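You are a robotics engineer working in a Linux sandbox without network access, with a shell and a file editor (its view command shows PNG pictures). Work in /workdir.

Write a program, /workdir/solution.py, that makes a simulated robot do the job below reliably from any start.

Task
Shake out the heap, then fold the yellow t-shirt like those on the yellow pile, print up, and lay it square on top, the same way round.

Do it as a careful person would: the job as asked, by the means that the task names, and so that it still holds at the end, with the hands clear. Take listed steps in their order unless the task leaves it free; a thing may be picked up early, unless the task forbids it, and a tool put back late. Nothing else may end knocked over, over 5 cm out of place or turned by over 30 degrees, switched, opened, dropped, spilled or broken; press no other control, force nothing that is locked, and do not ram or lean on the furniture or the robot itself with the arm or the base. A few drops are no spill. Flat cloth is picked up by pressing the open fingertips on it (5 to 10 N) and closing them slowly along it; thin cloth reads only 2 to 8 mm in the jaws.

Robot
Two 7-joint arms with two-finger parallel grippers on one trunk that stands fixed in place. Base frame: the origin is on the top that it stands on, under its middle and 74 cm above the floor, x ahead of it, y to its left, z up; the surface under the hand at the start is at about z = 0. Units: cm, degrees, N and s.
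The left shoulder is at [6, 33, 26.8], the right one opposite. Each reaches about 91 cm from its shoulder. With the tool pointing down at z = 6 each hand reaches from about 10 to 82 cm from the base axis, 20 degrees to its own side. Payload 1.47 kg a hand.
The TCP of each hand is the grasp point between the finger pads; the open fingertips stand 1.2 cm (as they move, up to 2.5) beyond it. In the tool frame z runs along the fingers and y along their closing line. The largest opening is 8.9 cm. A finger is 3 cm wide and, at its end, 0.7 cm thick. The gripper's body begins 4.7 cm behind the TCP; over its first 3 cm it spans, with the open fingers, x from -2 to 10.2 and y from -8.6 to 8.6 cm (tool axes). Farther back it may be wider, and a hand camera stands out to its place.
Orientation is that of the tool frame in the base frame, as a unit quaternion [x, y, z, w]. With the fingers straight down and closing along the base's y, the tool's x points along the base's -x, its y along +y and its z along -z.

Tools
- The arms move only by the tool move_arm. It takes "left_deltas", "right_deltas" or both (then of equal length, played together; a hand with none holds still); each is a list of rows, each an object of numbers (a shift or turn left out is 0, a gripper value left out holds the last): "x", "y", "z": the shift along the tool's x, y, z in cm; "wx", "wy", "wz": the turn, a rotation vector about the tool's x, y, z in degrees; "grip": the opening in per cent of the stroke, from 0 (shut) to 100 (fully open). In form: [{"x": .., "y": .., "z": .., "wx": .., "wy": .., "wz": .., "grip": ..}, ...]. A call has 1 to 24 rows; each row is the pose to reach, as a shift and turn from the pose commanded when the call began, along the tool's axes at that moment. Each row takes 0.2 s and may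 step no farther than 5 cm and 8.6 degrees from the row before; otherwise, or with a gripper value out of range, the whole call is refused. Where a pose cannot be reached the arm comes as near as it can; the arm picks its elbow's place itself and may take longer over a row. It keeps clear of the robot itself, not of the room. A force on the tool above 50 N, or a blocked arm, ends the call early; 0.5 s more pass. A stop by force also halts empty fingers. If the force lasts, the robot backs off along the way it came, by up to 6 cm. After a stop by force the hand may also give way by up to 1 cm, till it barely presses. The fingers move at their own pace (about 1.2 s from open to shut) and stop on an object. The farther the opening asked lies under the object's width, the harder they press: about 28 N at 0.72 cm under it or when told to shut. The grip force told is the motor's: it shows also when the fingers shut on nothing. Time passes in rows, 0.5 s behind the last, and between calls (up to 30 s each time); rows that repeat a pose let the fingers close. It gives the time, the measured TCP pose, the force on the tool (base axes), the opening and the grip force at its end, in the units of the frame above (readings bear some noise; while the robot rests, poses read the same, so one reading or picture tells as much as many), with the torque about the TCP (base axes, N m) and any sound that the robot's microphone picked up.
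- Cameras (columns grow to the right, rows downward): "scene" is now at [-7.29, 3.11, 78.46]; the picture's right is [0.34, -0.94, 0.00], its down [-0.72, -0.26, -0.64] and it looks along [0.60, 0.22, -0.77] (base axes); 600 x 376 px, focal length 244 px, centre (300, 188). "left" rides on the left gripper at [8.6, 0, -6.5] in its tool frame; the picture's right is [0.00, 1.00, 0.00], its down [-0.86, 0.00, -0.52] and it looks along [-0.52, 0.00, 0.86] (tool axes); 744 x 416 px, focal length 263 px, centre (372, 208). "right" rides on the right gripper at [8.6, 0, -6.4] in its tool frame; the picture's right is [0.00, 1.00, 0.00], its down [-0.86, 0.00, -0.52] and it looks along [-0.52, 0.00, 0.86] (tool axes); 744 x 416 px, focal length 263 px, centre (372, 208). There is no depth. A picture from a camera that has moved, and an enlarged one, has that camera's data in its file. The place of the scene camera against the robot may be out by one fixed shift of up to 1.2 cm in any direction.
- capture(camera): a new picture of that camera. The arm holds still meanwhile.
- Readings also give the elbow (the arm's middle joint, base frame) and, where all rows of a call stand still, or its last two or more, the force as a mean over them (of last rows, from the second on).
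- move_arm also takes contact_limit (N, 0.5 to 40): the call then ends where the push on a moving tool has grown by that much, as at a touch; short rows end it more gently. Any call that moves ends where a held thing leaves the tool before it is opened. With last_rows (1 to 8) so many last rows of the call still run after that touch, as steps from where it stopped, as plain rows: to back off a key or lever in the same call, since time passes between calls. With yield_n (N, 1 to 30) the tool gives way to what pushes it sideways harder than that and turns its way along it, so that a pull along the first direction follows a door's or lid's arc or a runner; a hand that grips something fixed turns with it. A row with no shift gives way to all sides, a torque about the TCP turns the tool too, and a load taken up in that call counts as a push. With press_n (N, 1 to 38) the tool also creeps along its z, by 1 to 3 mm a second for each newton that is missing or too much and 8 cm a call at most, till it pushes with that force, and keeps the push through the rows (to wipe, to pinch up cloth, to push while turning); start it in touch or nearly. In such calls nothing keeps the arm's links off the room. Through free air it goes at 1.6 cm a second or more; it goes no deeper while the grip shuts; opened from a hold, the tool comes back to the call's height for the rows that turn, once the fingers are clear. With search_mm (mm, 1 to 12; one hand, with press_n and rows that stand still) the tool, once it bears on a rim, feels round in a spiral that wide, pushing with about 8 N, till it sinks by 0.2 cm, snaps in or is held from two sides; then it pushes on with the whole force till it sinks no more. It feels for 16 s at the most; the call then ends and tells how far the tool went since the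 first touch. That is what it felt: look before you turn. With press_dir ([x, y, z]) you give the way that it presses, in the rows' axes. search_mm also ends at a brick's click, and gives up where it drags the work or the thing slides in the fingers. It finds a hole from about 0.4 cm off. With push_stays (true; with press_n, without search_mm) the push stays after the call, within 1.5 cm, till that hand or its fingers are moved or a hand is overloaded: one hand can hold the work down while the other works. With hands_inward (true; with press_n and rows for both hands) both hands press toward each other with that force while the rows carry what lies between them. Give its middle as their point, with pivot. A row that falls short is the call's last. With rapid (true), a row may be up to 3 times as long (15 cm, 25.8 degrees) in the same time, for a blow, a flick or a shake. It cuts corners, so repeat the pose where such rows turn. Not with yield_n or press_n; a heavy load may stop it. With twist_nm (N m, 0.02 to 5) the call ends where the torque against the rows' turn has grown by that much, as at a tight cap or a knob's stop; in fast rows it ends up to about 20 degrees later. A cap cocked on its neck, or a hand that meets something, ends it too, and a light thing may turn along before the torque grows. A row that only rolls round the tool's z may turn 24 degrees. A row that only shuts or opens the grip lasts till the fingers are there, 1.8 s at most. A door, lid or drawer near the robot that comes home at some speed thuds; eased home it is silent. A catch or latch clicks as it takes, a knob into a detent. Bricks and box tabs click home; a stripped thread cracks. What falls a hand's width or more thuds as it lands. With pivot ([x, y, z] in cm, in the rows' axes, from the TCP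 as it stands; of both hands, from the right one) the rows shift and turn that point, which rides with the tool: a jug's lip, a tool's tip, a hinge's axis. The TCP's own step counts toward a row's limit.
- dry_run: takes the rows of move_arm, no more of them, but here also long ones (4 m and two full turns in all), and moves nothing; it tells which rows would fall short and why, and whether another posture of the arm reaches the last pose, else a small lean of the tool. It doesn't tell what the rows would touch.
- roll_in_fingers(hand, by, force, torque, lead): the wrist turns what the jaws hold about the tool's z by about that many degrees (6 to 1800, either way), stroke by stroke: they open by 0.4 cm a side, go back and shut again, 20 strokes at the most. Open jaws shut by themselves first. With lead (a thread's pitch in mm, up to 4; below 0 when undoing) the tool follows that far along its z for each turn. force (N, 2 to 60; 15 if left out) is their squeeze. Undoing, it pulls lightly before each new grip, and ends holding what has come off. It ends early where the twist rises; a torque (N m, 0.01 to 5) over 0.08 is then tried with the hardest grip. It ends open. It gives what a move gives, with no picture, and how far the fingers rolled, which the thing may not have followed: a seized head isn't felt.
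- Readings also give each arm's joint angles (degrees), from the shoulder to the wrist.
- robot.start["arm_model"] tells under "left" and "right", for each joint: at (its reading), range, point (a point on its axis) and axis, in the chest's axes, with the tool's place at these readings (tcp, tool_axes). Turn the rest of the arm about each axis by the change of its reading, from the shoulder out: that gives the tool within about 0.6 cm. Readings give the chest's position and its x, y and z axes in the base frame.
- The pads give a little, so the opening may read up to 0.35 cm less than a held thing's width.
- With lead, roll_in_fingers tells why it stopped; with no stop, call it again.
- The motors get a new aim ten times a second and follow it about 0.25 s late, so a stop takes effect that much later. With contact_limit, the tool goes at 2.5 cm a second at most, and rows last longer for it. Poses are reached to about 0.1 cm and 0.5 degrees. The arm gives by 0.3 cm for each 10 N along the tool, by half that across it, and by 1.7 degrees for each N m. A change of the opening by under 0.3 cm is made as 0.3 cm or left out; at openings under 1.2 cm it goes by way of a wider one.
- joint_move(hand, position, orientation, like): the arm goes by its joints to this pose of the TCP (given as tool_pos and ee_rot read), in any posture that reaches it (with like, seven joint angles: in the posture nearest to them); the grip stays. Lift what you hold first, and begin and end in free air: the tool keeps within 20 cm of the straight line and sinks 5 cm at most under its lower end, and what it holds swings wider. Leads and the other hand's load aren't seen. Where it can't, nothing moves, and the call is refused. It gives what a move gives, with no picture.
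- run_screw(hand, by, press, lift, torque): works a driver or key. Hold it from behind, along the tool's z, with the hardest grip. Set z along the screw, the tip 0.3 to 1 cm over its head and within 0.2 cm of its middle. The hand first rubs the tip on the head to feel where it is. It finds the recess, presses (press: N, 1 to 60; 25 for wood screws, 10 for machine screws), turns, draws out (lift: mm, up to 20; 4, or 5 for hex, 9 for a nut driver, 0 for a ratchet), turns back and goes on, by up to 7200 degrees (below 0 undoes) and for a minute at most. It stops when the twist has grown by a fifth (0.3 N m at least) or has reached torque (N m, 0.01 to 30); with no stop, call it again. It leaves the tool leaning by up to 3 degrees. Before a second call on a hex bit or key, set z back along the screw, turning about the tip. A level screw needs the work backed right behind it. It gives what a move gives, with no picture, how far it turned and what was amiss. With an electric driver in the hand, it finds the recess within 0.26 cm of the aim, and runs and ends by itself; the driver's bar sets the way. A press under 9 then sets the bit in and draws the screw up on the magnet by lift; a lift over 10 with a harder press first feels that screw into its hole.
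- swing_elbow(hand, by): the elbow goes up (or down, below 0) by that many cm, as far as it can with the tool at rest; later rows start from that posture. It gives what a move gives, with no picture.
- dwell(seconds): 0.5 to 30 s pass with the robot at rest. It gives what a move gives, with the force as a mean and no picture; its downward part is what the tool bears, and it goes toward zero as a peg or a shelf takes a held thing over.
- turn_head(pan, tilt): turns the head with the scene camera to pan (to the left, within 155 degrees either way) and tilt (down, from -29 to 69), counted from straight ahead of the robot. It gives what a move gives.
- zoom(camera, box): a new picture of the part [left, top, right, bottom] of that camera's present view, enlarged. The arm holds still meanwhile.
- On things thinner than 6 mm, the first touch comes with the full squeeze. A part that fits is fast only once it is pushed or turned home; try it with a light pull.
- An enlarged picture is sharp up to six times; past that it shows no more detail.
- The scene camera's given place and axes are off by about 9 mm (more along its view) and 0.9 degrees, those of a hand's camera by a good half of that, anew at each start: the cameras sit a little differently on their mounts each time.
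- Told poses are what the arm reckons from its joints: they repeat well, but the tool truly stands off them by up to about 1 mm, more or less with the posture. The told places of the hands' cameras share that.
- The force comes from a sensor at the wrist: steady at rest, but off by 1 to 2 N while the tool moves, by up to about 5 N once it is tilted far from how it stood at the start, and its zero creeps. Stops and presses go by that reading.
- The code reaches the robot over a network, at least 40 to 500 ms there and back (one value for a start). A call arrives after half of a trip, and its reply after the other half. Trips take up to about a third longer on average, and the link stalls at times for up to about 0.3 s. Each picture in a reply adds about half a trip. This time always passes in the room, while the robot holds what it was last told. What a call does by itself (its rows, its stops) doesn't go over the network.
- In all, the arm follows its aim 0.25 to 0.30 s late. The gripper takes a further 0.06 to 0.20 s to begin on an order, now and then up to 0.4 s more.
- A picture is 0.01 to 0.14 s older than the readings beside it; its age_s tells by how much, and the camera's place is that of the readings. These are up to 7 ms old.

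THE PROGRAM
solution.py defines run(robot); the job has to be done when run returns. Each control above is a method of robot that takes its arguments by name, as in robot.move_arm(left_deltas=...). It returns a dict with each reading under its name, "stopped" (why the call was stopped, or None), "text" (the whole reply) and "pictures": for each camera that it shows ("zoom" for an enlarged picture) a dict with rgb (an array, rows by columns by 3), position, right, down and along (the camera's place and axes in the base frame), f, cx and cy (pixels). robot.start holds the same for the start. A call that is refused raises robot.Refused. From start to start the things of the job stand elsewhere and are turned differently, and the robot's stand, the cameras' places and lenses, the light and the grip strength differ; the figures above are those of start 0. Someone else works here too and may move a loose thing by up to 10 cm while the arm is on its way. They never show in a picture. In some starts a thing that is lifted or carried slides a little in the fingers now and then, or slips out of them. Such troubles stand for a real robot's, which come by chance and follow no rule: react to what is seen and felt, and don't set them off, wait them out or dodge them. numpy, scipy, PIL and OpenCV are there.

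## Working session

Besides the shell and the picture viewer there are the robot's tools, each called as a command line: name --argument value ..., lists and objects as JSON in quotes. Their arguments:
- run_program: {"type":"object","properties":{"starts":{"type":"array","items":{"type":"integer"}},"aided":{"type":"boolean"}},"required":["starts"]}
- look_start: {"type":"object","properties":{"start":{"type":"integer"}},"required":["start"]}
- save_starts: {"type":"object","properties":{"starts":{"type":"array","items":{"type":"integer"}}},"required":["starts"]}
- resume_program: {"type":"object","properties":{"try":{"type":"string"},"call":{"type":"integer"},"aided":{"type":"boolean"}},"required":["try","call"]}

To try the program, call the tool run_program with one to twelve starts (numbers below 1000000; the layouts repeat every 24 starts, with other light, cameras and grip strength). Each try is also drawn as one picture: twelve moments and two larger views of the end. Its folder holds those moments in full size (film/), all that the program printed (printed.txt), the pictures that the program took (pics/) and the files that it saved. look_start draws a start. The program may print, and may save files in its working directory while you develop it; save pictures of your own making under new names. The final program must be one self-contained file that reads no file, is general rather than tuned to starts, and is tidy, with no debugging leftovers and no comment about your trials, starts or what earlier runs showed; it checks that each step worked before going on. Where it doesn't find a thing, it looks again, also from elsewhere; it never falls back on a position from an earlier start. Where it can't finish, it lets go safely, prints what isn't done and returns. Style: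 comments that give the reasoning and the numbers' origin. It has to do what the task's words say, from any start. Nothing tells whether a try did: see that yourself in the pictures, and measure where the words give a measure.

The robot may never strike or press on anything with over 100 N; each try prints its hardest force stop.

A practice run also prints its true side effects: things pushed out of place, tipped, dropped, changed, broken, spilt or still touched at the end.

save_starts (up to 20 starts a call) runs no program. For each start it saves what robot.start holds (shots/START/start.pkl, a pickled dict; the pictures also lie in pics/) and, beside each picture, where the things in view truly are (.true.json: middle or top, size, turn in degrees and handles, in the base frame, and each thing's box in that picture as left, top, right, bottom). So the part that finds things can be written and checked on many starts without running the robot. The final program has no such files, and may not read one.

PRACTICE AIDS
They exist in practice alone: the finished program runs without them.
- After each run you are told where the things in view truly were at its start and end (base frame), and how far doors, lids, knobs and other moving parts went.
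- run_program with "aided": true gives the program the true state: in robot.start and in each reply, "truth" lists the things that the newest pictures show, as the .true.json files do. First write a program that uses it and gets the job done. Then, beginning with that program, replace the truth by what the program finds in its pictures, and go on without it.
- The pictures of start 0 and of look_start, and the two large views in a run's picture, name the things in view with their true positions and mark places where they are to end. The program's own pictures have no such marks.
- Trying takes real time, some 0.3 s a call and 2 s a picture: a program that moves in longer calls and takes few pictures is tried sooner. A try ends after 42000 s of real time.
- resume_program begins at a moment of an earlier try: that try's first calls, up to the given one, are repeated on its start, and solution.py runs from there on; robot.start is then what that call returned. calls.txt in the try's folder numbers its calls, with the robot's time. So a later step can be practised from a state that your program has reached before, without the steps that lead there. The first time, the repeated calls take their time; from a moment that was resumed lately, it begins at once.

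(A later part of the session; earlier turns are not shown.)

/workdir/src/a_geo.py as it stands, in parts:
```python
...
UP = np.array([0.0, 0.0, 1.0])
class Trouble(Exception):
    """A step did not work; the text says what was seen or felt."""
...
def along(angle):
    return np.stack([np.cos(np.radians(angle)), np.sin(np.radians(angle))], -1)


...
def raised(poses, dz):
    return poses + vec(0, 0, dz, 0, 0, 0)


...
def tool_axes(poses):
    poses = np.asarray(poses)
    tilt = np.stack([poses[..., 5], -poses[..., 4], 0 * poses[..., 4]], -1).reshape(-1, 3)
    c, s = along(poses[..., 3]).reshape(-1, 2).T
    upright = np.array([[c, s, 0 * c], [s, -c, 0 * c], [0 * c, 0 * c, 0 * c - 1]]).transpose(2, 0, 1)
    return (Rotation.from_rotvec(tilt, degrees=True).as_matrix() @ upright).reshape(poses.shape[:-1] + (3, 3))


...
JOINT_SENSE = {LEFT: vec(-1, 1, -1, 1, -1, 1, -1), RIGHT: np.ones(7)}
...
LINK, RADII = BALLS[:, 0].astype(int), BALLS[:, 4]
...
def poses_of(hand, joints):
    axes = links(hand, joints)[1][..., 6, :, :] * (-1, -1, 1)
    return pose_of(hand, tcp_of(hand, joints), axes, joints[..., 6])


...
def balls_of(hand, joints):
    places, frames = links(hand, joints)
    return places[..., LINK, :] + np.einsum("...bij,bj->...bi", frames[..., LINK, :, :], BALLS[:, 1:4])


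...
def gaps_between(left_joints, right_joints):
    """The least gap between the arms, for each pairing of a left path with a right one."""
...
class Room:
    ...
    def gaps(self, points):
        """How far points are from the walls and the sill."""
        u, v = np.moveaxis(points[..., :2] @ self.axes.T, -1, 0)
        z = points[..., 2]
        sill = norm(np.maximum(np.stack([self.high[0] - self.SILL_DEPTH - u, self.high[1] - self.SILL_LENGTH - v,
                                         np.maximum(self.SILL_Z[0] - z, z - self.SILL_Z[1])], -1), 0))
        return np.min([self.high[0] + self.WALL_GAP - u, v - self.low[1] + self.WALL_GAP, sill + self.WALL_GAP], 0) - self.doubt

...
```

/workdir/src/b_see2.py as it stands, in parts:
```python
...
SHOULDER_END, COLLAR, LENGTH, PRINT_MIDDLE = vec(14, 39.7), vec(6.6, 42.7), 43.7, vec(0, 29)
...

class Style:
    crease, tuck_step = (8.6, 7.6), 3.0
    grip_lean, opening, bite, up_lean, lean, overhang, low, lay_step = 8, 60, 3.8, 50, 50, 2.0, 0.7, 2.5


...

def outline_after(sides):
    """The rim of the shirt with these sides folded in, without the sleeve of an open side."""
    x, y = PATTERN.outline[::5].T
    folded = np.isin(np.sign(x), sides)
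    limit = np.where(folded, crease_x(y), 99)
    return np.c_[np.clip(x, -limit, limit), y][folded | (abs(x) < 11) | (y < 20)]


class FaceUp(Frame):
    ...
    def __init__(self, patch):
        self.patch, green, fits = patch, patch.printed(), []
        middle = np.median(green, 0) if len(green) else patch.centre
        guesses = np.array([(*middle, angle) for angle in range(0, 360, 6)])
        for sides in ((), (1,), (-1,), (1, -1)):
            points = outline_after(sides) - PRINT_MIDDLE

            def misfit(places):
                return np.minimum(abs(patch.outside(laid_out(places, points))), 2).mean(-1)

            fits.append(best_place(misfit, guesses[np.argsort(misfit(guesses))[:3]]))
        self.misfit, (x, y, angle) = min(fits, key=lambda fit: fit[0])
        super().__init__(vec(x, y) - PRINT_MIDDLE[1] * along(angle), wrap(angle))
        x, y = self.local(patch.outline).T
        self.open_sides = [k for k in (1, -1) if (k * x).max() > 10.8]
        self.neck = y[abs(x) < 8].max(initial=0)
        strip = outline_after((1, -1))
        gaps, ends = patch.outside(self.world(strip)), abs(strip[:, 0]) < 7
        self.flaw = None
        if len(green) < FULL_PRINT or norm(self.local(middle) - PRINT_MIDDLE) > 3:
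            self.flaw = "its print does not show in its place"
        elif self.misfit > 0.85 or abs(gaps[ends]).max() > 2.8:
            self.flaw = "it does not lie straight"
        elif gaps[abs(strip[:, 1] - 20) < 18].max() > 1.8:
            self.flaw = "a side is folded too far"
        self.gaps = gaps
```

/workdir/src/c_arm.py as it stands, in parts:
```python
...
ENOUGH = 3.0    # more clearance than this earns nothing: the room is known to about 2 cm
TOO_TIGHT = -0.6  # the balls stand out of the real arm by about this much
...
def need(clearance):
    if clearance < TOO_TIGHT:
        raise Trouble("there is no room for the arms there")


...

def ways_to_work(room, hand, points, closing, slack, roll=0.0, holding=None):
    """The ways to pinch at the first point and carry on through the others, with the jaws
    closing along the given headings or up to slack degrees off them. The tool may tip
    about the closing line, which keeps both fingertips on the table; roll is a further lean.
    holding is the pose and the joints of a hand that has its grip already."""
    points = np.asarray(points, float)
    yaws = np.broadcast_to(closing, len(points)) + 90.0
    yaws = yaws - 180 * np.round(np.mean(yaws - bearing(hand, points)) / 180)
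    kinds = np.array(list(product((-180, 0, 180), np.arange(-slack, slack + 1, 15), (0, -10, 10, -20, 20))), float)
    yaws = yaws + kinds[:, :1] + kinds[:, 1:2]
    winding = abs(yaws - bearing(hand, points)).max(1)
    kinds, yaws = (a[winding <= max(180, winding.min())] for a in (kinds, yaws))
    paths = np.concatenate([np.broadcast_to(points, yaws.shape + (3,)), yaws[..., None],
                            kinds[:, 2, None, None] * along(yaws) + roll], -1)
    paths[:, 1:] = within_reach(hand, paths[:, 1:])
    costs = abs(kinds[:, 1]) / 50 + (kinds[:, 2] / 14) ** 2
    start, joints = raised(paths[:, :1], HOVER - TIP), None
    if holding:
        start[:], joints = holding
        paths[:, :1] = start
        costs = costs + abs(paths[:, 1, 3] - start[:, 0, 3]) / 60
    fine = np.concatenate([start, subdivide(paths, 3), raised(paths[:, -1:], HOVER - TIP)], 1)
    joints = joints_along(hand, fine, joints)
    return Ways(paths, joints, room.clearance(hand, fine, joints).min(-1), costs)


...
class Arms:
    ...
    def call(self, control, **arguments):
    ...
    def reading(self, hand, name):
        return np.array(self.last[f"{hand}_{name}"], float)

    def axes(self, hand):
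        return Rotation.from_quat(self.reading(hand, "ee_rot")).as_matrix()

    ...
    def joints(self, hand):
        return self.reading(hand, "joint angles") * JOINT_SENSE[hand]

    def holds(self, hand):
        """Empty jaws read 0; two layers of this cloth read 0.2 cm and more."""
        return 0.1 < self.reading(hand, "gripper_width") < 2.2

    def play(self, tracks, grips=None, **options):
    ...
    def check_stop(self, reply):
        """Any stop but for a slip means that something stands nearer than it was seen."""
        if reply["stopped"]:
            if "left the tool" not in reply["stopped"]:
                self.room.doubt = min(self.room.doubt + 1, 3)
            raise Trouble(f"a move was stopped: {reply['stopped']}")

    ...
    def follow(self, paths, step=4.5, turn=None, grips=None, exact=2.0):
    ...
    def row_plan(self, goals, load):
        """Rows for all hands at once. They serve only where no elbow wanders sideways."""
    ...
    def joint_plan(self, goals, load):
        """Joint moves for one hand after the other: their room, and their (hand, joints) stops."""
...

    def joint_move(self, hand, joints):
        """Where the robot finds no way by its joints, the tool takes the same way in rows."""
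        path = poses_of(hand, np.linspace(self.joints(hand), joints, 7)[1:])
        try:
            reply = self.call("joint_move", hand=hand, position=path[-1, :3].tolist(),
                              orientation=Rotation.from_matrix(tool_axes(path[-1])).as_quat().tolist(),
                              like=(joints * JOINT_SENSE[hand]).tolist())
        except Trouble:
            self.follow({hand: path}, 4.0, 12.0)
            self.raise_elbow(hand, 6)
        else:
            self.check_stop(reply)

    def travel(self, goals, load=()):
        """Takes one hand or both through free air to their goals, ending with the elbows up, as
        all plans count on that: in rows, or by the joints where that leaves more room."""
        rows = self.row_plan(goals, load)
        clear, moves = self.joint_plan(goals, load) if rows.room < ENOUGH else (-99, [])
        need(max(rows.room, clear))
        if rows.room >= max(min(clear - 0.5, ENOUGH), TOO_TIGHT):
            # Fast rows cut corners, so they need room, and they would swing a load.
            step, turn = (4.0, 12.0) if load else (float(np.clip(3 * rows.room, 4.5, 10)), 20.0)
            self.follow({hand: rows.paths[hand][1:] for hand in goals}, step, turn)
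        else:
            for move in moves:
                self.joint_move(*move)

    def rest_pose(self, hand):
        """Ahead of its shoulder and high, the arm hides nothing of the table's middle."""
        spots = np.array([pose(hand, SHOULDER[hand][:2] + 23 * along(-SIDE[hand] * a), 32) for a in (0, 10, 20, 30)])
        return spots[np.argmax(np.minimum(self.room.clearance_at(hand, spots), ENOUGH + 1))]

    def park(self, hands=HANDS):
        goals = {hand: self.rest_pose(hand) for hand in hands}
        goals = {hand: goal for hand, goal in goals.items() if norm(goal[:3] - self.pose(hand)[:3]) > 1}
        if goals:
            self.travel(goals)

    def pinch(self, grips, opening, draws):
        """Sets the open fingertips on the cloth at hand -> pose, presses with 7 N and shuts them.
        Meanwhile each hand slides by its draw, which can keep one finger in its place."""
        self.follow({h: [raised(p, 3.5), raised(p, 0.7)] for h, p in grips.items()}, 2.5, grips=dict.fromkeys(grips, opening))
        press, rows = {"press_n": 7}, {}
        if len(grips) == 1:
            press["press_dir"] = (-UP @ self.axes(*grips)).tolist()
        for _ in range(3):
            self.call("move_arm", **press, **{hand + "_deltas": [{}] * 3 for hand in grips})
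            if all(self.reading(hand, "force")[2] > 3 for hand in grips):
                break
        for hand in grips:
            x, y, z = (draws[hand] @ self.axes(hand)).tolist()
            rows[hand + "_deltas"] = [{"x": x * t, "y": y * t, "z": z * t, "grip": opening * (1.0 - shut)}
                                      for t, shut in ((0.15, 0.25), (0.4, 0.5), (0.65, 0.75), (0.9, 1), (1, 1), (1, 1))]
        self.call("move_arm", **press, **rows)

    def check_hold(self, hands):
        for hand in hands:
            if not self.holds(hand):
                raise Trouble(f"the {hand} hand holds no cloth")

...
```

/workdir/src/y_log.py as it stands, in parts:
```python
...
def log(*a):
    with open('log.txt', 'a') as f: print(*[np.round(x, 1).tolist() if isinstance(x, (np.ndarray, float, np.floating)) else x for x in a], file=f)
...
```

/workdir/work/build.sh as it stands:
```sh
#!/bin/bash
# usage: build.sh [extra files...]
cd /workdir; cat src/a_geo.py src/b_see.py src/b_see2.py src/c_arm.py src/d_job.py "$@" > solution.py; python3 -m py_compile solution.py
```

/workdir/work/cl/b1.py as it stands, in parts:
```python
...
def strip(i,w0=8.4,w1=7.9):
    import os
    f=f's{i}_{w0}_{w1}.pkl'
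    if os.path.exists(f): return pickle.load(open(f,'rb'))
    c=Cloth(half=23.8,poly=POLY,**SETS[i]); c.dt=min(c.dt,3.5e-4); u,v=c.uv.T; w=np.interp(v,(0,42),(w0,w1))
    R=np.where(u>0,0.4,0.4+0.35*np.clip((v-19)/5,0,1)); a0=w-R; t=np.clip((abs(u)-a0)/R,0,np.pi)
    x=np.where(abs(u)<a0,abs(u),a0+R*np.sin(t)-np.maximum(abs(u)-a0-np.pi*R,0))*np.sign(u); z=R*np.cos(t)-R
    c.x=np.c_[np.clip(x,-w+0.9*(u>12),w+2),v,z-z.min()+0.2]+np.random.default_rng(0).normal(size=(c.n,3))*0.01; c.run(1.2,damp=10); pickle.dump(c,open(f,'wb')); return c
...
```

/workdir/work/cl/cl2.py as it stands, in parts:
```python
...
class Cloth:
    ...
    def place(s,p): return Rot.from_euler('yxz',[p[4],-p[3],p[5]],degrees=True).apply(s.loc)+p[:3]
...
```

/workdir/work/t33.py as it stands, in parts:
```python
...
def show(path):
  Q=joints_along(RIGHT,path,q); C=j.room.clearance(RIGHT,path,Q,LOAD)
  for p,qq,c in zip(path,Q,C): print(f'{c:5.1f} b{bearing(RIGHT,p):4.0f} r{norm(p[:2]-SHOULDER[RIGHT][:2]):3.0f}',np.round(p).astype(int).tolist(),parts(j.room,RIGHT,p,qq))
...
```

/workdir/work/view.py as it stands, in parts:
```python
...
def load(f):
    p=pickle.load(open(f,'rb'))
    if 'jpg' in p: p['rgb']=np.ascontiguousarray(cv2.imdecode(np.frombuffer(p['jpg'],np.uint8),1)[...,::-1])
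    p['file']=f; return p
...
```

```bash
cd /workdir; ls old; mkdir -p old/r016 && cp -n src/*.py old/r016/ ; python3 - <<'EOF'
import re
p='src/c_arm.py'; s=open(p).read()

s=s.replace('''def ways_to_work(room, hand, points, closing, slack, roll=0.0, holding=None):
    """The ways to pinch at the first point and carry on through the others, with the jaws
    closing along the given headings or up to slack degrees off them. The tool may tip
    about the closing line, which keeps both fingertips on the table; roll is a further lean.
    holding is the pose and the joints of a hand that has its grip already."""''',
'''def ways_to_work(room, hand, points, closing, slack, lean=0.0, tips=(0, -10, 10, -20, 20), holding=None):
    """The ways to pinch at the first point and carry on through the others, with the jaws
    closing along the given headings or up to slack degrees off them. From the given lean the
    tool may tip about the closing line, which keeps both fingertips on the table.
    holding is the pose and the joints of a hand that has its grip already."""''')
s=s.replace("np.arange(-slack, slack + 1, 15), (0, -10, 10, -20, 20))), float)","np.arange(-slack, slack + 1, 15), tips)), float)")
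s=s.replace("kinds[:, 2, None, None] * along(yaws) + roll], -1)","kinds[:, 2, None, None] * along(yaws) + lean], -1)")
s=s.replace("costs = abs(kinds[:, 1]) / 50 + (kinds[:, 2] / 14) ** 2","costs = abs(kinds[:, 1]) / 50 + 2 * (kinds[:, 2] / max(tips)) ** 2")

a=s.index("    def joint_move(self, hand, joints):"); b=s.index("    def rest_pose(self, hand):")
s=s[:a]+'''    def joint_move(self, hand, joints):
        """True if the arm got to these joints. The robot's own way bends away from the even one,
        so near a wall it is given short legs. Where it finds no way, the tool goes in rows."""
        start = self.joints(hand)
        walls = (self.room.gaps(balls_of(hand, np.linspace(start, joints, 13))) - RADII).min()
        legs = int(np.ceil(abs(joints - start).max() / max(35, 20 * walls)))
        for stop in np.linspace(start, joints, legs + 1)[1:]:
            path = poses_of(hand, np.linspace(self.joints(hand), stop, 7)[1:])
            try:
                reply = self.call("joint_move", hand=hand, position=path[-1, :3].tolist(),
                                  orientation=Rotation.from_matrix(tool_axes(path[-1])).as_quat().tolist(),
                                  like=(stop * JOINT_SENSE[hand]).tolist())
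            except Trouble:
                self.follow({hand: path}, 4.0, 12.0)
            else:
                self.check_stop(reply)
            if abs(self.joints(hand) - stop).max() > 10:
                return False
        return True

    def travel(self, goals, load=()):
        """Takes one hand or both through free air to their goals, ending with the elbows up, as
        all plans count on that: in rows, or by the joints where that leaves more room.
        An arm that has left its planned posture gets a new plan from where it stands."""
        for _ in range(4):
            rows = self.row_plan(goals, load)
            clear, moves = self.joint_plan(goals, load) if rows.room < ENOUGH else (-99, [])
            need(max(rows.room, clear))
            if rows.room >= max(min(clear - 0.5, ENOUGH), TOO_TIGHT):
                # Fast rows cut corners, so they need room, and they would swing a load.
                step, turn = (4.0, 12.0) if load else (float(np.clip(3 * rows.room, 4.5, 10)), 20.0)
                self.follow({hand: rows.paths[hand][1:] for hand in goals}, step, turn)
                return
            if all(self.joint_move(*move) for move in moves):
                return
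        raise Trouble("an arm does not keep to its way")

'''+s[b:]

a=s.index("    def pinch(self, grips, opening, draws):"); b=s.index("    def check_hold(self, hands):")
s=s[:a]+'''    def touch(self, grips, opening, force):
        """Sets the open fingertips on the cloth at hand -> pose; gives the options that keep the press."""
        self.follow({h: [raised(p, 3.5), raised(p, 0.7)] for h, p in grips.items()}, 2.5, grips=dict.fromkeys(grips, opening))
        press = {"press_n": force}
        if len(grips) == 1:
            press["press_dir"] = (-UP @ self.axes(*grips)).tolist()
        for _ in range(4):
            self.call("move_arm", **press, **{hand + "_deltas": [{}] * 3 for hand in grips})
            if all(self.reading(hand, "force")[2] > 0.43 * force for hand in grips):
                break
        return press

    def stroke(self, press, draws, first, last):
        """Moves the pressed fingertips slowly from one opening to another, while each hand slides
        by its draw; that can keep one finger in its place. The fingers lag by over half a row."""
        rows = {}
        for hand, draw in draws.items():
            x, y, z = (draw @ self.axes(hand)).tolist()
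            rows[hand + "_deltas"] = [{"x": x * t, "y": y * t, "z": z * t, "grip": float(first + share * (last - first))}
                                      for t, share in ((0.15, 0.25), (0.4, 0.5), (0.65, 0.75), (0.9, 1), (1, 1), (1, 1))]
        self.call("move_arm", **press, **rows)

    def pinch(self, grips, opening, draws=None, force=7):
        self.stroke(self.touch(grips, opening, force), draws or dict.fromkeys(grips, np.zeros(3)), opening, 0)

    def splay(self, press, hands, first, last):
        """Opens the pressed fingertips, which smooths the cloth between them. They draw back as
        they open, by 1.3 cm over the whole stroke and mostly at its end, so the hand follows."""
        sink = 1.2 * (last ** 2 - first ** 2) / 100 ** 2
        self.stroke(press, {hand: 0.7 * sink * self.axes(hand)[:, 2] for hand in hands}, first, last)

'''+s[b:]
open(p,'w').write(s)
EOF
grep -n "join" runs/016_start4/log.txt | grep -v joint_plan | head -30 | sed 's/F \[[^]]*\]//g' | cut -c1-220
```

```text
r010
r011
r014
r015
r016
16:[10 t=12.3 r=53] join {'like': [102, -36, 0, 100, 0, 132, -3]} R 0 [2.9, -18.4, 50.0, 104.8, 3.1, -14.6] w 8.9  el 1 c 3.6 j [98, -36, 2, 100, 1, 132, -5] 
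17:[11 t=14.3 r=60] join {'like': [156, -34, 27, 124, 15, 87, -22]} R 0 [-25.9, -40.9, 34.8, 200.0, -0.1, -0.0] w 8.9  el 0 c 6.4 j [153, -35, 29, 124, 16, 88, -23] 
22:[13 t=23.8 r=104] join {'like': [102, -37, 0, 100, 0, 131, -3]} R 0 [3.0, -18.4, 50.0, 104.7, 3.0, -14.7] w 8.9  el 0 c 3.6 j [98, -36, 2, 100, 0, 132, -5] 
23:[14 t=26.4 r=115] join {'like': [10, -50, 0, 141, 0, 89, 0]} R 0 [28.6, -29.0, 32.0, 9.9, -0.3, 0.3] w 8.9  el 0 c 5.9 j [10, -50, 0, 141, 0, 89, 0] 
52:[31 t=55.3 r=1547] join {'like': [10, -55, 0, 151, 0, 99, 62]} R 0 [20.8, -30.4, 26.6, -52.0, -14.6, -2.3] w 4.0  el 0 c 4.7 j [10, -55, 0, 150, 0, 99, 62] 
53:[32 t=57.3 r=1556] join {'like': [10, -50, 0, 141, 0, 89, 0]} R 0 [28.7, -29.0, 32.1, 10.0, -0.1, 0.1] w 4.0  el 0 c 5.9 j [10, -50, 0, 141, 0, 89, 0] 
92:[56 t=112.9 r=3236] join {'like': [0, -50, 0, 141, 0, 89, 0]} L 0 [29.0, 33.0, 32.0, 0.3, 0.3, 0.2] w 4.0  el 0 c 7.7 j [0, -50, 0, 141, 0, 88, 0] 
93:[57 t=116.3 r=3245] join {'like': [10, -50, 0, 141, 0, 89, 0]} R 0 [28.6, -29.0, 32.0, 9.8, 0.1, 0.0] w 4.0  el 0 c 5.9 j [10, -50, 0, 141, 0, 89, 0] 
103:[60 t=122.2 r=3267] join {'like': [73, -9, 0, 151, 33, 30, 101]} L 0 [14.7, -6.1, 12.0, 55.4, -11.5, -16.5] w 4.0  el 0 c 2.7 j [70, -9, 3, 150, 34, 30, 100] 
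104:[61 t=125.8 r=3277] join {'like': [44, 44, 0, 74, -9, 55, -131]} R 0 [57.2, 12.6, 12.0, 179.0, 10.2, -0.2] w 4.0  el 0 c 5.5 j [44, 43, 0, 74, -8, 55, -131] 
123:[75 t=151.3 r=4211] join {'like': [0, -50, 0, 141, 0, 89, 0]} L 0 [29.0, 33.0, 32.0, -0.1, 0.0, 0.1] w 4.0  el 0 c 7.6 j [0, -50, 0, 141, 0, 89, 0] 
124:[76 t=153.2 r=4218] join {'like': [10, -50, 0, 141, 0, 89, 0]} R 0 [28.6, -29.0, 32.0, 9.8, 0.2, 0.0] w 4.0  el 0 c 6.0 j [10, -50, 0, 141, 0, 89, 0] 
161:[94 t=188.0 r=4883] join {'like': [72, -10, 0, 147, 0, 43, 124]} L 0 [17.6, -2.0, 12.0, 52.3, -0.3, 0.0] w 4.0  el 0 c 2.5 j [70, -9, 2, 147, 1, 43, 123] 
162:[95 t=190.2 r=4891] join {'like': [15, -40, 0, 168, -1, 65, -20]} R 0 [24.6, -28.7, 12.0, 35.2, -12.2, -4.4] w 4.0  el 0 c 3.5 j [15, -40, 0, 168, -2, 65, -20] 
163:[96 t=191.3 r=4895] join {'like': [22, -36, 0, 166, -6, 66, -36]} R 0 [24.3, -27.8, 12.0, 60.8, -12.9, -11.0] w 4.0  el 0 c 4.2 j [22, -36, 0, 165, -6, 67, -36] 
164:[97 t=192.5 r=4900] join {'like': [31, -36, 0, 166, -11, 67, -49]} R 0 [24.0, -26.8, 12.0, 85.9, -8.9, -17.5] w 4.0  el 0 c 4.1 j [30, -36, 0, 166, -11, 67, -49] 
165:[98 t=195.0 r=4910] join {'like': [30, 10, 0, 124, -26, 52, -64]} R 0 [49.4, -15.6, 12.0, 110.9, 7.3, -18.7] w 4.0  el 0 c 0.9 j [29, 10, 1, 124, -26, 52, -64] 
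183:[111 t=220.6 r=5793] join {'like': [0, -50, 0, 141, 0, 89, 0]} L 0 [29.0, 33.0, 32.0, 0.1, 0.1, -0.2] w 4.0  el 0 c 7.6 j [0, -50, 0, 141, 0, 89, 0] 
184:[112 t=222.4 r=5800] join {'like': [10, -50, 0, 141, 0, 89, 0]} R 0 [28.6, -29.0, 32.0, 9.9, 0.1, -0.1] w 4.0  el 0 c 5.9 j [10, -50, 0, 141, 0, 89, 0] 
238:[142 t=270.8 r=7158] join {'like': [14, 4, 0, 131, 0, 44, -89]} L 0 [49.3, 22.4, 12.0, -102.5, -0.2, -0.1] w 2.7  el 0 c 7.7 j [12, 4, 2, 131, 0, 45, -89] 
239:[143 t=272.8 r=7164] join {'like': [18, -56, 0, 158, 0, 92, 64]} R 0 [20.2, -28.4, 22.0, -46.0, -13.9, -4.6] w 2.6  el 0 c 4.5 j [17, -56, 1, 158, 0, 92, 64] 
240:[144 t=274.9 r=7170] join {'like': [26, -7, 0, 144, 0, 43, 129]} R 0 [40.4, -16.0, 12.0, -102.3, 0.0, 0.0] w 2.6  el 0 c 3.3 j [24, -7, 3, 144, 0, 43, 128] 
253:[153 t=291.2 r=7657] join {'like': [0, -50, 0, 141, 0, 89, 0]} L 0 [29.0, 33.0, 32.0, 0.3, 0.0, 0.0] w 2.6  el 0 c 7.5 j [0, -50, 0, 141, 0, 89, 0] 
254:[154 t=293.3 r=7662] join {'like': [18, -55, 0, 158, 0, 93, 64]} R 0 [20.3, -28.4, 22.3, -46.1, -14.3, -4.5] w 2.7  el 0 c 4.6 j [17, -55, 0, 158, 0, 93, 63] 
255:[155 t=295.4 r=7668] join {'like': [10, -50, 0, 141, 0, 89, 0]} R 0 [28.7, -29.0, 32.0, 10.1, 0.1, 0.0] w 2.7  el 0 c 5.9 j [10, -50, 0, 141, 0, 89, 0] 
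264:[158 t=298.6 r=7680] join {'like': [103, -37, 0, 100, 0, 131, -2]} R 0 [2.7, -18.4, 50.0, 104.9, 3.5, -14.5] w 2.7  el 1 c 3.6 j [99, -36, 2, 100, 0, 132, -4] 
265:[159 t=300.6 r=7687] join {'like': [156, -36, 28, 125, 16, 88, -22]} R 0 [-24.9, -41.6, 34.9, 200.0, 0.1, 0.0] w 2.7  el 0 c 6.4 j [153, -37, 30, 124, 17, 89, -23] 
273:[161 t=304.6 r=7703] join {'like': [156, -41, 5, 99, 6, 125, 30]} R 0 [-10.3, -31.0, 52.0, 133.0, 2.3, -2.5] w 2.7  el 1 c 5.7 j [150, -41, 7, 99, 7, 125, 26] 
274:[162 t=307.1 r=7712] join {'like': [65, -33, 0, 94, 10, 133, 32]} R 0 [9.1, -16.8, 52.0, 39.6, -13.1, -10.6] w 2.7  el 0 c 7.5 j [63, -32, 1, 94, 10, 133, 30] 
275:[163 t=310.2 r=7722] join {'like': [63, 6, 0, 132, -30, 41, -84]} R 0 [31.6, 6.2, 12.0, 169.9, 19.9, -3.5] w 2.7  el 0 c 7.8 j [62, 6, 1, 132, -31, 41, -84] 
```

```bash
cd /workdir; work/build.sh; cat > work/t51.py <<'EOF'
import re,glob,sys,numpy as np
sys.path.insert(0,'/workdir'); import solution as M
G=[];D=[]
for f in sorted(glob.glob('runs/01[456]_start*/log.txt')):
    q={};tag=''
    for l in open(f):
        if l.startswith('>>') and not re.match('>> (take|look|joint|best|fold_once|measure)',l): tag=l[3:].strip()
        m=re.findall(r'([LR]) \d+ \[([^\]]*)\] w .*? j \[([^\]]*)\]',l)
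        for h,p,j in m:
            h={'L':'left','R':'right'}[h]; q[h]=np.array(eval(j),float)*M.JOINT_SENSE[h]
            k=re.search(r"'like': (\[[^\]]*\])",l)
            if k: D.append((abs(np.array(eval(k.group(1)))-eval(j)).max(),f[5:17],l[:30]))
        if m and len(q)==2: G.append((round(float(M.gaps_between(q['left'][None,None],q['right'][None,None])[0,0]),1),f[5:17],tag,l[:16]))
        if 'fell short' in l: print(f,l[:100])
for g in sorted(G)[:25]: print(g)
print(len(D),[d[0] for d in sorted(D)[-20:]])
EOF
python3 work/t51.py
```

```text
runs/014_start8/log.txt << TROUBLE stack the right arm fell short: stopped (right hand): the arm was blocked; the commanded 
runs/014_start8/log.txt     raise Trouble(f"the {hand} arm fell short: {stopped}")

runs/014_start8/log.txt <run_path>.Trouble: the right arm fell short: stopped (right hand): the arm was blocked; the command
runs/016_start0/log.txt << TROUBLE move_packet the right arm fell short

runs/016_start0/log.txt experiment failed the right arm fell short

(-4.0, '016_start15/', 'move_packet', '[208 t=407.2 r=1')
(-3.6, '016_start15/', 'move_packet', '[187 t=376.2 r=9')
(-3.5, '016_start15/', 'move_packet', '[241 t=469.6 r=1')
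(-3.0, '014_start12/', 'recover', '[73 t=127.2 r=28')
(-2.4, '016_start12/', 'respread', '[247 t=428.5 r=1')
(-2.3, '016_start3/l', 'move_packet', '[161 t=366.5 r=8')
(-2.2, '016_start12/', 'respread', '[249 t=433.9 r=1')
(-2.1, '016_start12/', 'respread', '[245 t=424.8 r=1')
(-2.0, '016_start12/', 'respread', '[241 t=421.6 r=1')
(-1.9, '016_start12/', 'respread', '[246 t=426.1 r=1')
(-1.8, '016_start13/', 'move_packet', '[152 t=317.5 r=8')
(-1.7, '016_start12/', 'respread', '[250 t=436.8 r=1')
(-1.5, '016_start0/l', 'respread', '[203 t=360.8 r=1')
(-1.4, '016_start12/', 'respread', '[244 t=423.5 r=1')
(-1.4, '016_start3/l', 'move_packet', '[195 t=429.1 r=1')
(-1.4, '016_start5/l', 'respread', '[221 t=403.0 r=1')
(-1.2, '016_start0/l', 'respread', '[200 t=353.3 r=1')
(-1.2, '016_start4/l', 'respread', '[228 t=418.5 r=1')
(-1.1, '016_start5/l', 'respread', '[228 t=414.9 r=1')
(-1.0, '016_start5/l', 'respread', '[224 t=404.8 r=1')
(-1.0, '016_start5/l', 'respread', '[261 t=465.4 r=1')
(-0.9, '016_start4/l', 'respread', '[229 t=419.7 r=1')
(-0.9, '016_start5/l', 'respread', '[226 t=408.1 r=1')
(-0.9, '016_start5/l', 'respread', '[227 t=411.1 r=1')
(-0.8, '016_start0/l', 'respread', '[201 t=355.3 r=1')
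512 [np.int64(5), np.int64(5), np.int64(5), np.int64(5), np.int64(5), np.int64(6), np.int64(6), np.int64(6), np.int64(6), np.int64(6), np.int64(6), np.int64(6), np.int64(6), np.int64(8), np.int64(8), np.int64(8), np.int64(16), np.int64(19), np.int64(58), np.int64(61)]
```

```bash
cd /workdir; python3 - <<'EOF'
p='src/c_arm.py'; s=open(p).read()
s=s.replace('''        sink = 1.2 * (last ** 2 - first ** 2) / 100 ** 2
        self.stroke(press, {hand: 0.7 * sink * self.axes(hand)[:, 2] for hand in hands}, first, last)''','''        sink = 0.85 * (last ** 2 - first ** 2) / 100 ** 2
        self.stroke(press, {hand: sink * self.axes(hand)[:, 2] for hand in hands}, first, last)''')
s=s.replace("""they open, by 1.3 cm over the whole stroke and mostly at its end, so the hand follows.""","""they open, by 1.3 cm and mostly near the stroke's end; the hand follows for two thirds of it.""")
s=s.replace('''    def pinch(self, grips, opening, draws=None, force=7):
        self.stroke(self.touch(grips, opening, force), draws or dict.fromkeys(grips, np.zeros(3)), opening, 0)
''','''    def pinch(self, grips, opening, draws=None, force=7):
        press = self.touch(grips, opening, force)
        self.stroke(press, draws or dict.fromkeys(grips, np.zeros(3)), opening, 0)
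        return press
''')
s=s.replace('''    def holds(self, hand):
        """Empty jaws read 0; two layers of this cloth read 0.2 cm and more."""
        return 0.1 < self.reading(hand, "gripper_width") < 2.2
''','''    def holds(self, hand, least=0.1):
        """Empty jaws read 0, and each ply of this cloth about 0.1 cm."""
        return least < self.reading(hand, "gripper_width") < 2.2
''')
s=s.replace("if abs(self.joints(hand) - stop).max() > 10:","if abs(self.joints(hand) - stop).max() > 12:")
open(p,'w').write(s)

p='src/b_see2.py'; s=open(p).read()
a=s.index("class Style:"); b=s.index("def outline_after")
s=s[:a]+'''CREASE = (6.9, 7.8)


def crease_x(y):
    """Where the sides are folded. Each fold across adds about 1 cm to the width, and the pile is
    18.3 cm wide. At the shirt's middle the flaps just meet, so that one hand can hold them both.
    The hem end, which comes to lie underneath, is narrower so that it does not show."""
    return np.interp(y, (0, LENGTH), CREASE)


'''+s[b:]
s=s.replace("        self.gaps = gaps\n","        self.gaps = gaps\n")
s=s.replace("if (k * x).max() > 10.8]","if (k * x).max() > 10.5]")
open(p,'w').write(s)
EOF
grep -h "FACE" runs/016_start*/log.txt | grep "open \[\]" | cut -c1-220; grep -h -A1 "<< measure_packet" runs/016_start[0135]/log.txt | grep "<< meas" | head -20 | cut -c1-200; cat work/t44.py
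```

```text
   FACE [23.3, -4.0] 20.2 mis 0.30000001192092896 open [] neck 43.6 gap 1.899999976158142 None True [-8.6, -8.2, -8.1, -8.0, -7.8] [9.0, 9.0, 8.5, 7.9, 7.7]
   FACE [21.5, -7.5] 28.9 mis 0.20000000298023224 open [] neck 43.4 gap 0.699999988079071 None True [-9.0, -8.7, -8.1, -7.8, -7.9] [8.6, 8.3, 8.1, 7.9, 7.7]
   FACE [14.9, 1.7] 10.5 mis 0.30000001192092896 open [] neck 43.9 gap 1.0 None True [-8.5, -8.4, -8.0, -7.6, -7.9] [9.6, 8.2, 7.8, 7.3, 7.7]
   FACE [24.5, -13.0] 72.0 mis 0.30000001192092896 open [] neck 43.6 gap 0.699999988079071 None True [-7.8, -8.0, -7.8, -7.6, -7.7] [8.1, 8.1, 8.0, 7.8, 7.8]
   FACE [31.4, 25.1] -93.8 mis 0.6000000238418579 open [] neck 43.5 gap 0.30000001192092896 None True [-8.1, -8.0, -8.1, -8.4, -8.4] [8.3, 8.0, 7.6, 7.8, 8.3]
   FACE [23.9, 17.6] -64.5 mis 0.6000000238418579 open [] neck 44.1 gap 0.8999999761581421 None True [-8.9, -8.7, -8.3, -8.5, -8.3] [9.0, 9.2, 8.9, 8.9, 8.3]
   FACE [39.6, -26.8] 76.1 mis 0.30000001192092896 open [] neck 44.6 gap 0.4000000059604645 None True [-8.6, -8.2, -8.1, -7.8, -8.2] [8.6, 8.4, 8.0, 8.1, 7.9]
   FACE [28.4, 23.5] -61.9 mis 0.30000001192092896 open [] neck 43.4 gap 1.0 None True [-8.5, -8.1, -8.1, -8.4, -8.6] [8.4, 8.1, 8.3, 8.4, 8.3]
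   FACE [32.4, 32.1] -85.1 mis 0.4000000059604645 open [] neck 43.5 gap 0.800000011920929 None True [-9.5, -9.2, -8.2, -7.9, -8.0] [9.3, 9.0, 8.5, 8.3, 8.2]
   FACE [42.0, 26.2] -100.1 mis 0.6000000238418579 open [] neck 44.2 gap 0.800000011920929 None True [-9.2, -8.6, -8.3, -8.1, -7.5] [8.5, 8.4, 8.6, 8.3, 8.1]
   FACE [59.8, 11.8] -166.5 mis 0.5 open [] neck 44.8 gap 0.8999999761581421 None True [-8.3, -8.2, -8.0, -8.0, -8.6] [9.4, 8.5, 7.5, 7.9, 8.3]
   FACE [13.7, 5.0] 16.1 mis 0.699999988079071 open [] neck 45.5 gap 0.4000000059604645 None True [-8.7, -8.5, -8.0, -7.7, -7.8] [8.8, 8.8, 9.1, 9.9, 9.8]
<< measure_packet [34.3, -37.6] 1.6 17.0 21.1 0.9 print [-0.4, -4.3] widths [16.2, 16.4, 16.6, 16.6, 16.9, 16.9] top 6.5 cpu 0.1
<< measure_packet [34.4, -37.7] 1.5 17.0 21.2 0.9 print [-0.2, -4.6] widths [16.2, 16.2, 16.6, 16.9, 17.1, 16.9] top 3.7 cpu 0.1
<< measure_packet [51.2, 7.3] 17.9 19.6 23.5 0.8 print [0.8, -3.3] widths [15.6, 14.5, 13.8, 18.2, 19.1, 19.5] top 4.4 cpu 0.1
<< measure_packet [53.0, 8.3] 20.3 21.2 20.8 0.8 print [0.7, -5.2] widths [10.3, 13.3, 16.9, 18.8, 20.6, 21.6] top 4.6 cpu 0.1
<< measure_packet [53.0, 8.3] 18.3 21.2 20.8 0.8 print [0.9, -5.1] widths [12.2, 14.5, 17.0, 19.1, 20.4, 21.5] top 4.6 cpu 0.1
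<< measure_packet [52.2, 8.8] 26.2 22.0 20.9 0.7 print [0.9, -5.4] widths [9.3, 13.8, 17.3, 19.6, 21.3, 22.4] top 4.6 cpu 0.1
<< measure_packet [52.2, 8.9] 24.8 21.9 20.9 0.8 print [1.2, -5.4] widths [10.5, 14.8, 17.2, 19.5, 21.3, 22.2] top 4.6 cpu 0.1
<< measure_packet [52.2, 9.3] 26.3 20.2 19.7 0.8 print [0.9, -5.9] widths [8.3, 13.8, 16.3, 18.6, 19.1, 20.3] top 5.6 cpu 0.1
<< measure_packet [52.4, 11.0] 34.6 21.9 20.1 0.7 print [0.8, -6.3] widths [8.4, 8.6, 17.6, 19.5, 21.0, 22.1] top 5.3 cpu 0.1
<< measure_packet [-32.6, -38.4] -58.8 18.4 21.3 0.9 print [-0.3, -3.9] widths [17.2, 17.3, 17.6, 17.9, 18.2, 18.2] top 6.5 cpu 0.3
<< measure_packet [-32.6, -38.4] -58.5 18.6 21.4 0.9 print [-0.3, -4.0] widths [17.3, 17.2, 17.8, 18.2, 18.5, 18.7] top 2.6 cpu 0.3
<< measure_packet [49.5, 7.0] 28.2 22.0 23.4 0.7 print [0.6, -4.7] widths [10.1, 14.8, 19.2, 20.2, 21.0, 22.1] top 4.6 cpu 0.1
<< measure_packet [50.3, 7.5] 33.3 22.3 21.2 0.7 print [0.7, -6.5] widths [9.1, 13.0, 17.6, 20.2, 22.0, 22.7] top 5.8 cpu 0.1
<< measure_packet [50.3, 7.5] 33.7 22.3 21.3 0.7 print [0.4, -6.6] widths [9.2, 13.2, 17.5, 20.1, 21.8, 22.6] top 5.8 cpu 0.1
<< measure_packet [50.0, 6.6] 32.4 25.3 21.9 0.7 print [1.2, -7.4] widths [10.1, 14.5, 19.0, 23.1, 24.9, 25.4] top 5.3 cpu 0.1
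<< measure_packet [50.0, 6.6] 31.6 25.3 21.8 0.7 print [1.4, -7.5] widths [10.3, 14.5, 19.1, 23.1, 24.8, 25.4] top 5.3 cpu 0.1
<< measure_packet [52.1, 9.6] 76.7 21.9 24.6 0.7 print [-6.2, -11.5] widths [19.7, 19.8, 19.7, 17.6, 13.8, 11.1] top 5.5 cpu 0.1
<< measure_packet [-27.4, -44.5] -25.1 17.7 21.3 0.9 print [-0.3, -3.7] widths [16.4, 16.9, 17.2, 17.5, 17.5, 17.6] top 6.5 cpu 0.3
<< measure_packet [-27.5, -44.5] -25.1 17.8 21.3 0.9 print [-0.5, -3.8] widths [17.0, 16.8, 17.6, 17.7, 17.6, 17.9] top 3.5 cpu 0.3
<< measure_packet [34.5, 1.4] -83.9 21.4 22.3 0.9 print [0.9, -3.1] widths [18.5, 19.0, 19.8, 20.5, 21.3, 20.3] top 4.2 cpu 0.1
"""top views of packets: args run regex starts"""
exec(open('/workdir/work/view.py').read())
r=int(sys.argv[1]); ims=[];L=[]; K=int(os.environ.get('K',10))
for s in sys.argv[3:]:
    for f in sorted(glob.glob(f'/workdir/runs/{r:03d}_start{s}/p*.pkl')):
        if re.search(sys.argv[2],os.path.basename(f)):
            p=load(f); t=p['truth'].get('yellow t-shirt'); piles=p['truth'].get('folded yellow t-shirt')
            if t:
                t=t[0]; c=np.array(t['centre'][:2]); n=np.array(t['neck'][:2]); fr=Frame(c,heading(n-c)); z=2.0
                if piles and norm(np.array(piles[0]['centre'][:2])-c)<10: fr=Frame(piles[0]['centre'][:2],piles[0]['yaw']+90); z=6
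            else: continue
            g=at_height(fr.world(lattice(np.arange(17,-17,-1/K),np.arange(-16,16,1/K))[...,::-1]),z)
            im=np.dstack([sample(p,bgr(p)[...,k],g,0) for k in range(3)]); im=np.clip(im*215/max(np.percentile(im[...,2],97),1),0,255).astype(np.uint8)
            if z>3: cv2.rectangle(im,(int(K*(16-9.45)),int(K*(17-11.45))),(int(K*(16+9.45)),int(K*(17+11.45))),(255,0,0),1)
            ims.append(im); L.append(f'{s}:{p["call"]} '+os.path.basename(f)[5:-4][:14]+f' z{t["top_z"]}')
print(len(ims)); sheet(ims,'work/a.png',int(os.environ.get('N',6)),None,L)
```

```bash
cd /workdir; grep "RESULT\|EXPERIMENT . P" runs/016_start*/log.txt | cut -c10-250; python3 work/t44.py 016 "end.*right" 0 1 3 4 5 12 15 17 20
```

```text
start0/log.txt:EXPERIMENT 0 P eight L45 slow
start0/log.txt:RESULT corners [[-10.6, 7.5], [-5.3, -11.2], [8.5, -4.8], [10.1, 11.1]] own [[0.4, 7.8], [1.4, 7.8], [8.9, 10.6], [2.6, 5.5]] neck [-2.1, 9.6] top 8.9 pile err [-0.6, 0.3] 0.5
start1/log.txt:EXPERIMENT 0 P eight L65 slow
start1/log.txt:RESULT corners [[-7.0, -8.7], [6.6, -11.7], [10.7, 7.3], [-9.5, 8.2]] own [[-3.1, 9.0], [2.0, 7.6], [4.0, 2.5], [2.8, 5.2]] neck [1.7, 8.8] top 8.4 pile err [0.7, -1.2] 0.5
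start12/log.txt:EXPERIMENT 0 P slant L45 low
start12/log.txt:RESULT corners [[-10.7, 9.0], [-8.3, -8.5], [4.7, -10.4], [10.5, 7.4]] own [[-1.5, 6.6], [5.9, 5.6], [-0.3, 4.3], [0.7, 5.7]] neck [1.4, 9.7] top 9.1 pile err [-0.7, -0.8] 0.5
start13/log.txt:EXPERIMENT 3 P eight L65 slow
start13/log.txt:RESULT corners [[-5.8, -9.3], [8.3, -7.3], [7.3, 10.6], [-6.0, 11.6]] own [[-4.1, 12.0], [0.7, 11.7], [6.4, 3.0], [4.3, 4.7]] neck [-2.7, 9.8] top 8.7 pile err [0.3, 0.6] 0.7
start15/log.txt:EXPERIMENT 3 P deep L65 slow
start15/log.txt:RESULT corners [[-3.7, -11.5], [14.3, 10.1], [10.5, 12.9], [-10.7, 4.0]] own [[-2.1, 8.2], [8.7, 10.9], [12.1, 10.7], [-1.4, 5.6]] neck [-1.4, 9.5] top 9.3 pile err [0.3, -0.6] 0.0
start17/log.txt:EXPERIMENT 0 P slant L65 slow
start17/log.txt:RESULT corners [[-7.4, -4.8], [6.1, -10.0], [10.5, 7.7], [-12.4, 7.7]] own [[-3.8, 11.0], [3.2, 8.4], [1.9, 4.1], [-6.1, 9.6]] neck [0.6, 10.7] top 10.4 pile err [-0.2, 0.4] 0.9
start20/log.txt:EXPERIMENT 3 P flat L45 slow
start20/log.txt:RESULT corners [[-12.6, 0.5], [2.3, -10.9], [13.8, 4.8], [5.5, 10.9]] own [[-3.9, 8.4], [3.6, 10.3], [2.1, 5.3], [-6.9, 5.2]] neck [3.5, 8.9] top 9.6 pile err [0.0, -0.2] -0.7
start3/log.txt:EXPERIMENT 3 P scoop L45 slow
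start3/log.txt:EXPERIMENT 4 P eight L45 slow
start3/log.txt:RESULT corners [[-9.3, 11.6], [-8.6, -4.7], [6.5, -10.3], [12.4, 6.0]] own [[-6.8, 12.5], [2.0, 8.3], [3.8, 2.6], [-5.2, 7.8]] neck [5.7, 9.9] top 8.4 pile err [0.6, -0.4] 0.9
start4/log.txt:EXPERIMENT 0 P flat late slow
start4/log.txt:RESULT corners [[-9.2, 6.2], [3.1, -10.0], [14.8, 2.9], [4.8, 13.2]] own [[3.2, 4.0], [5.3, 6.3], [9.8, 5.8], [-5.8, -0.5]] neck [5.9, 10.7] top 9.7 pile err [0.8, -0.1] -0.4
start5/log.txt:EXPERIMENT 0 P scoop L45 slow
start5/log.txt:RESULT corners [[-10.8, 10.0], [-6.9, -8.3], [6.9, -6.0], [6.2, 11.8]] own [[-3.5, 8.2], [5.3, 2.9], [-4.5, 5.9], [2.1, 4.3]] neck [-2.4, 11.6] top 9.5 pile err [0.1, 0.3] 0.1
9
```

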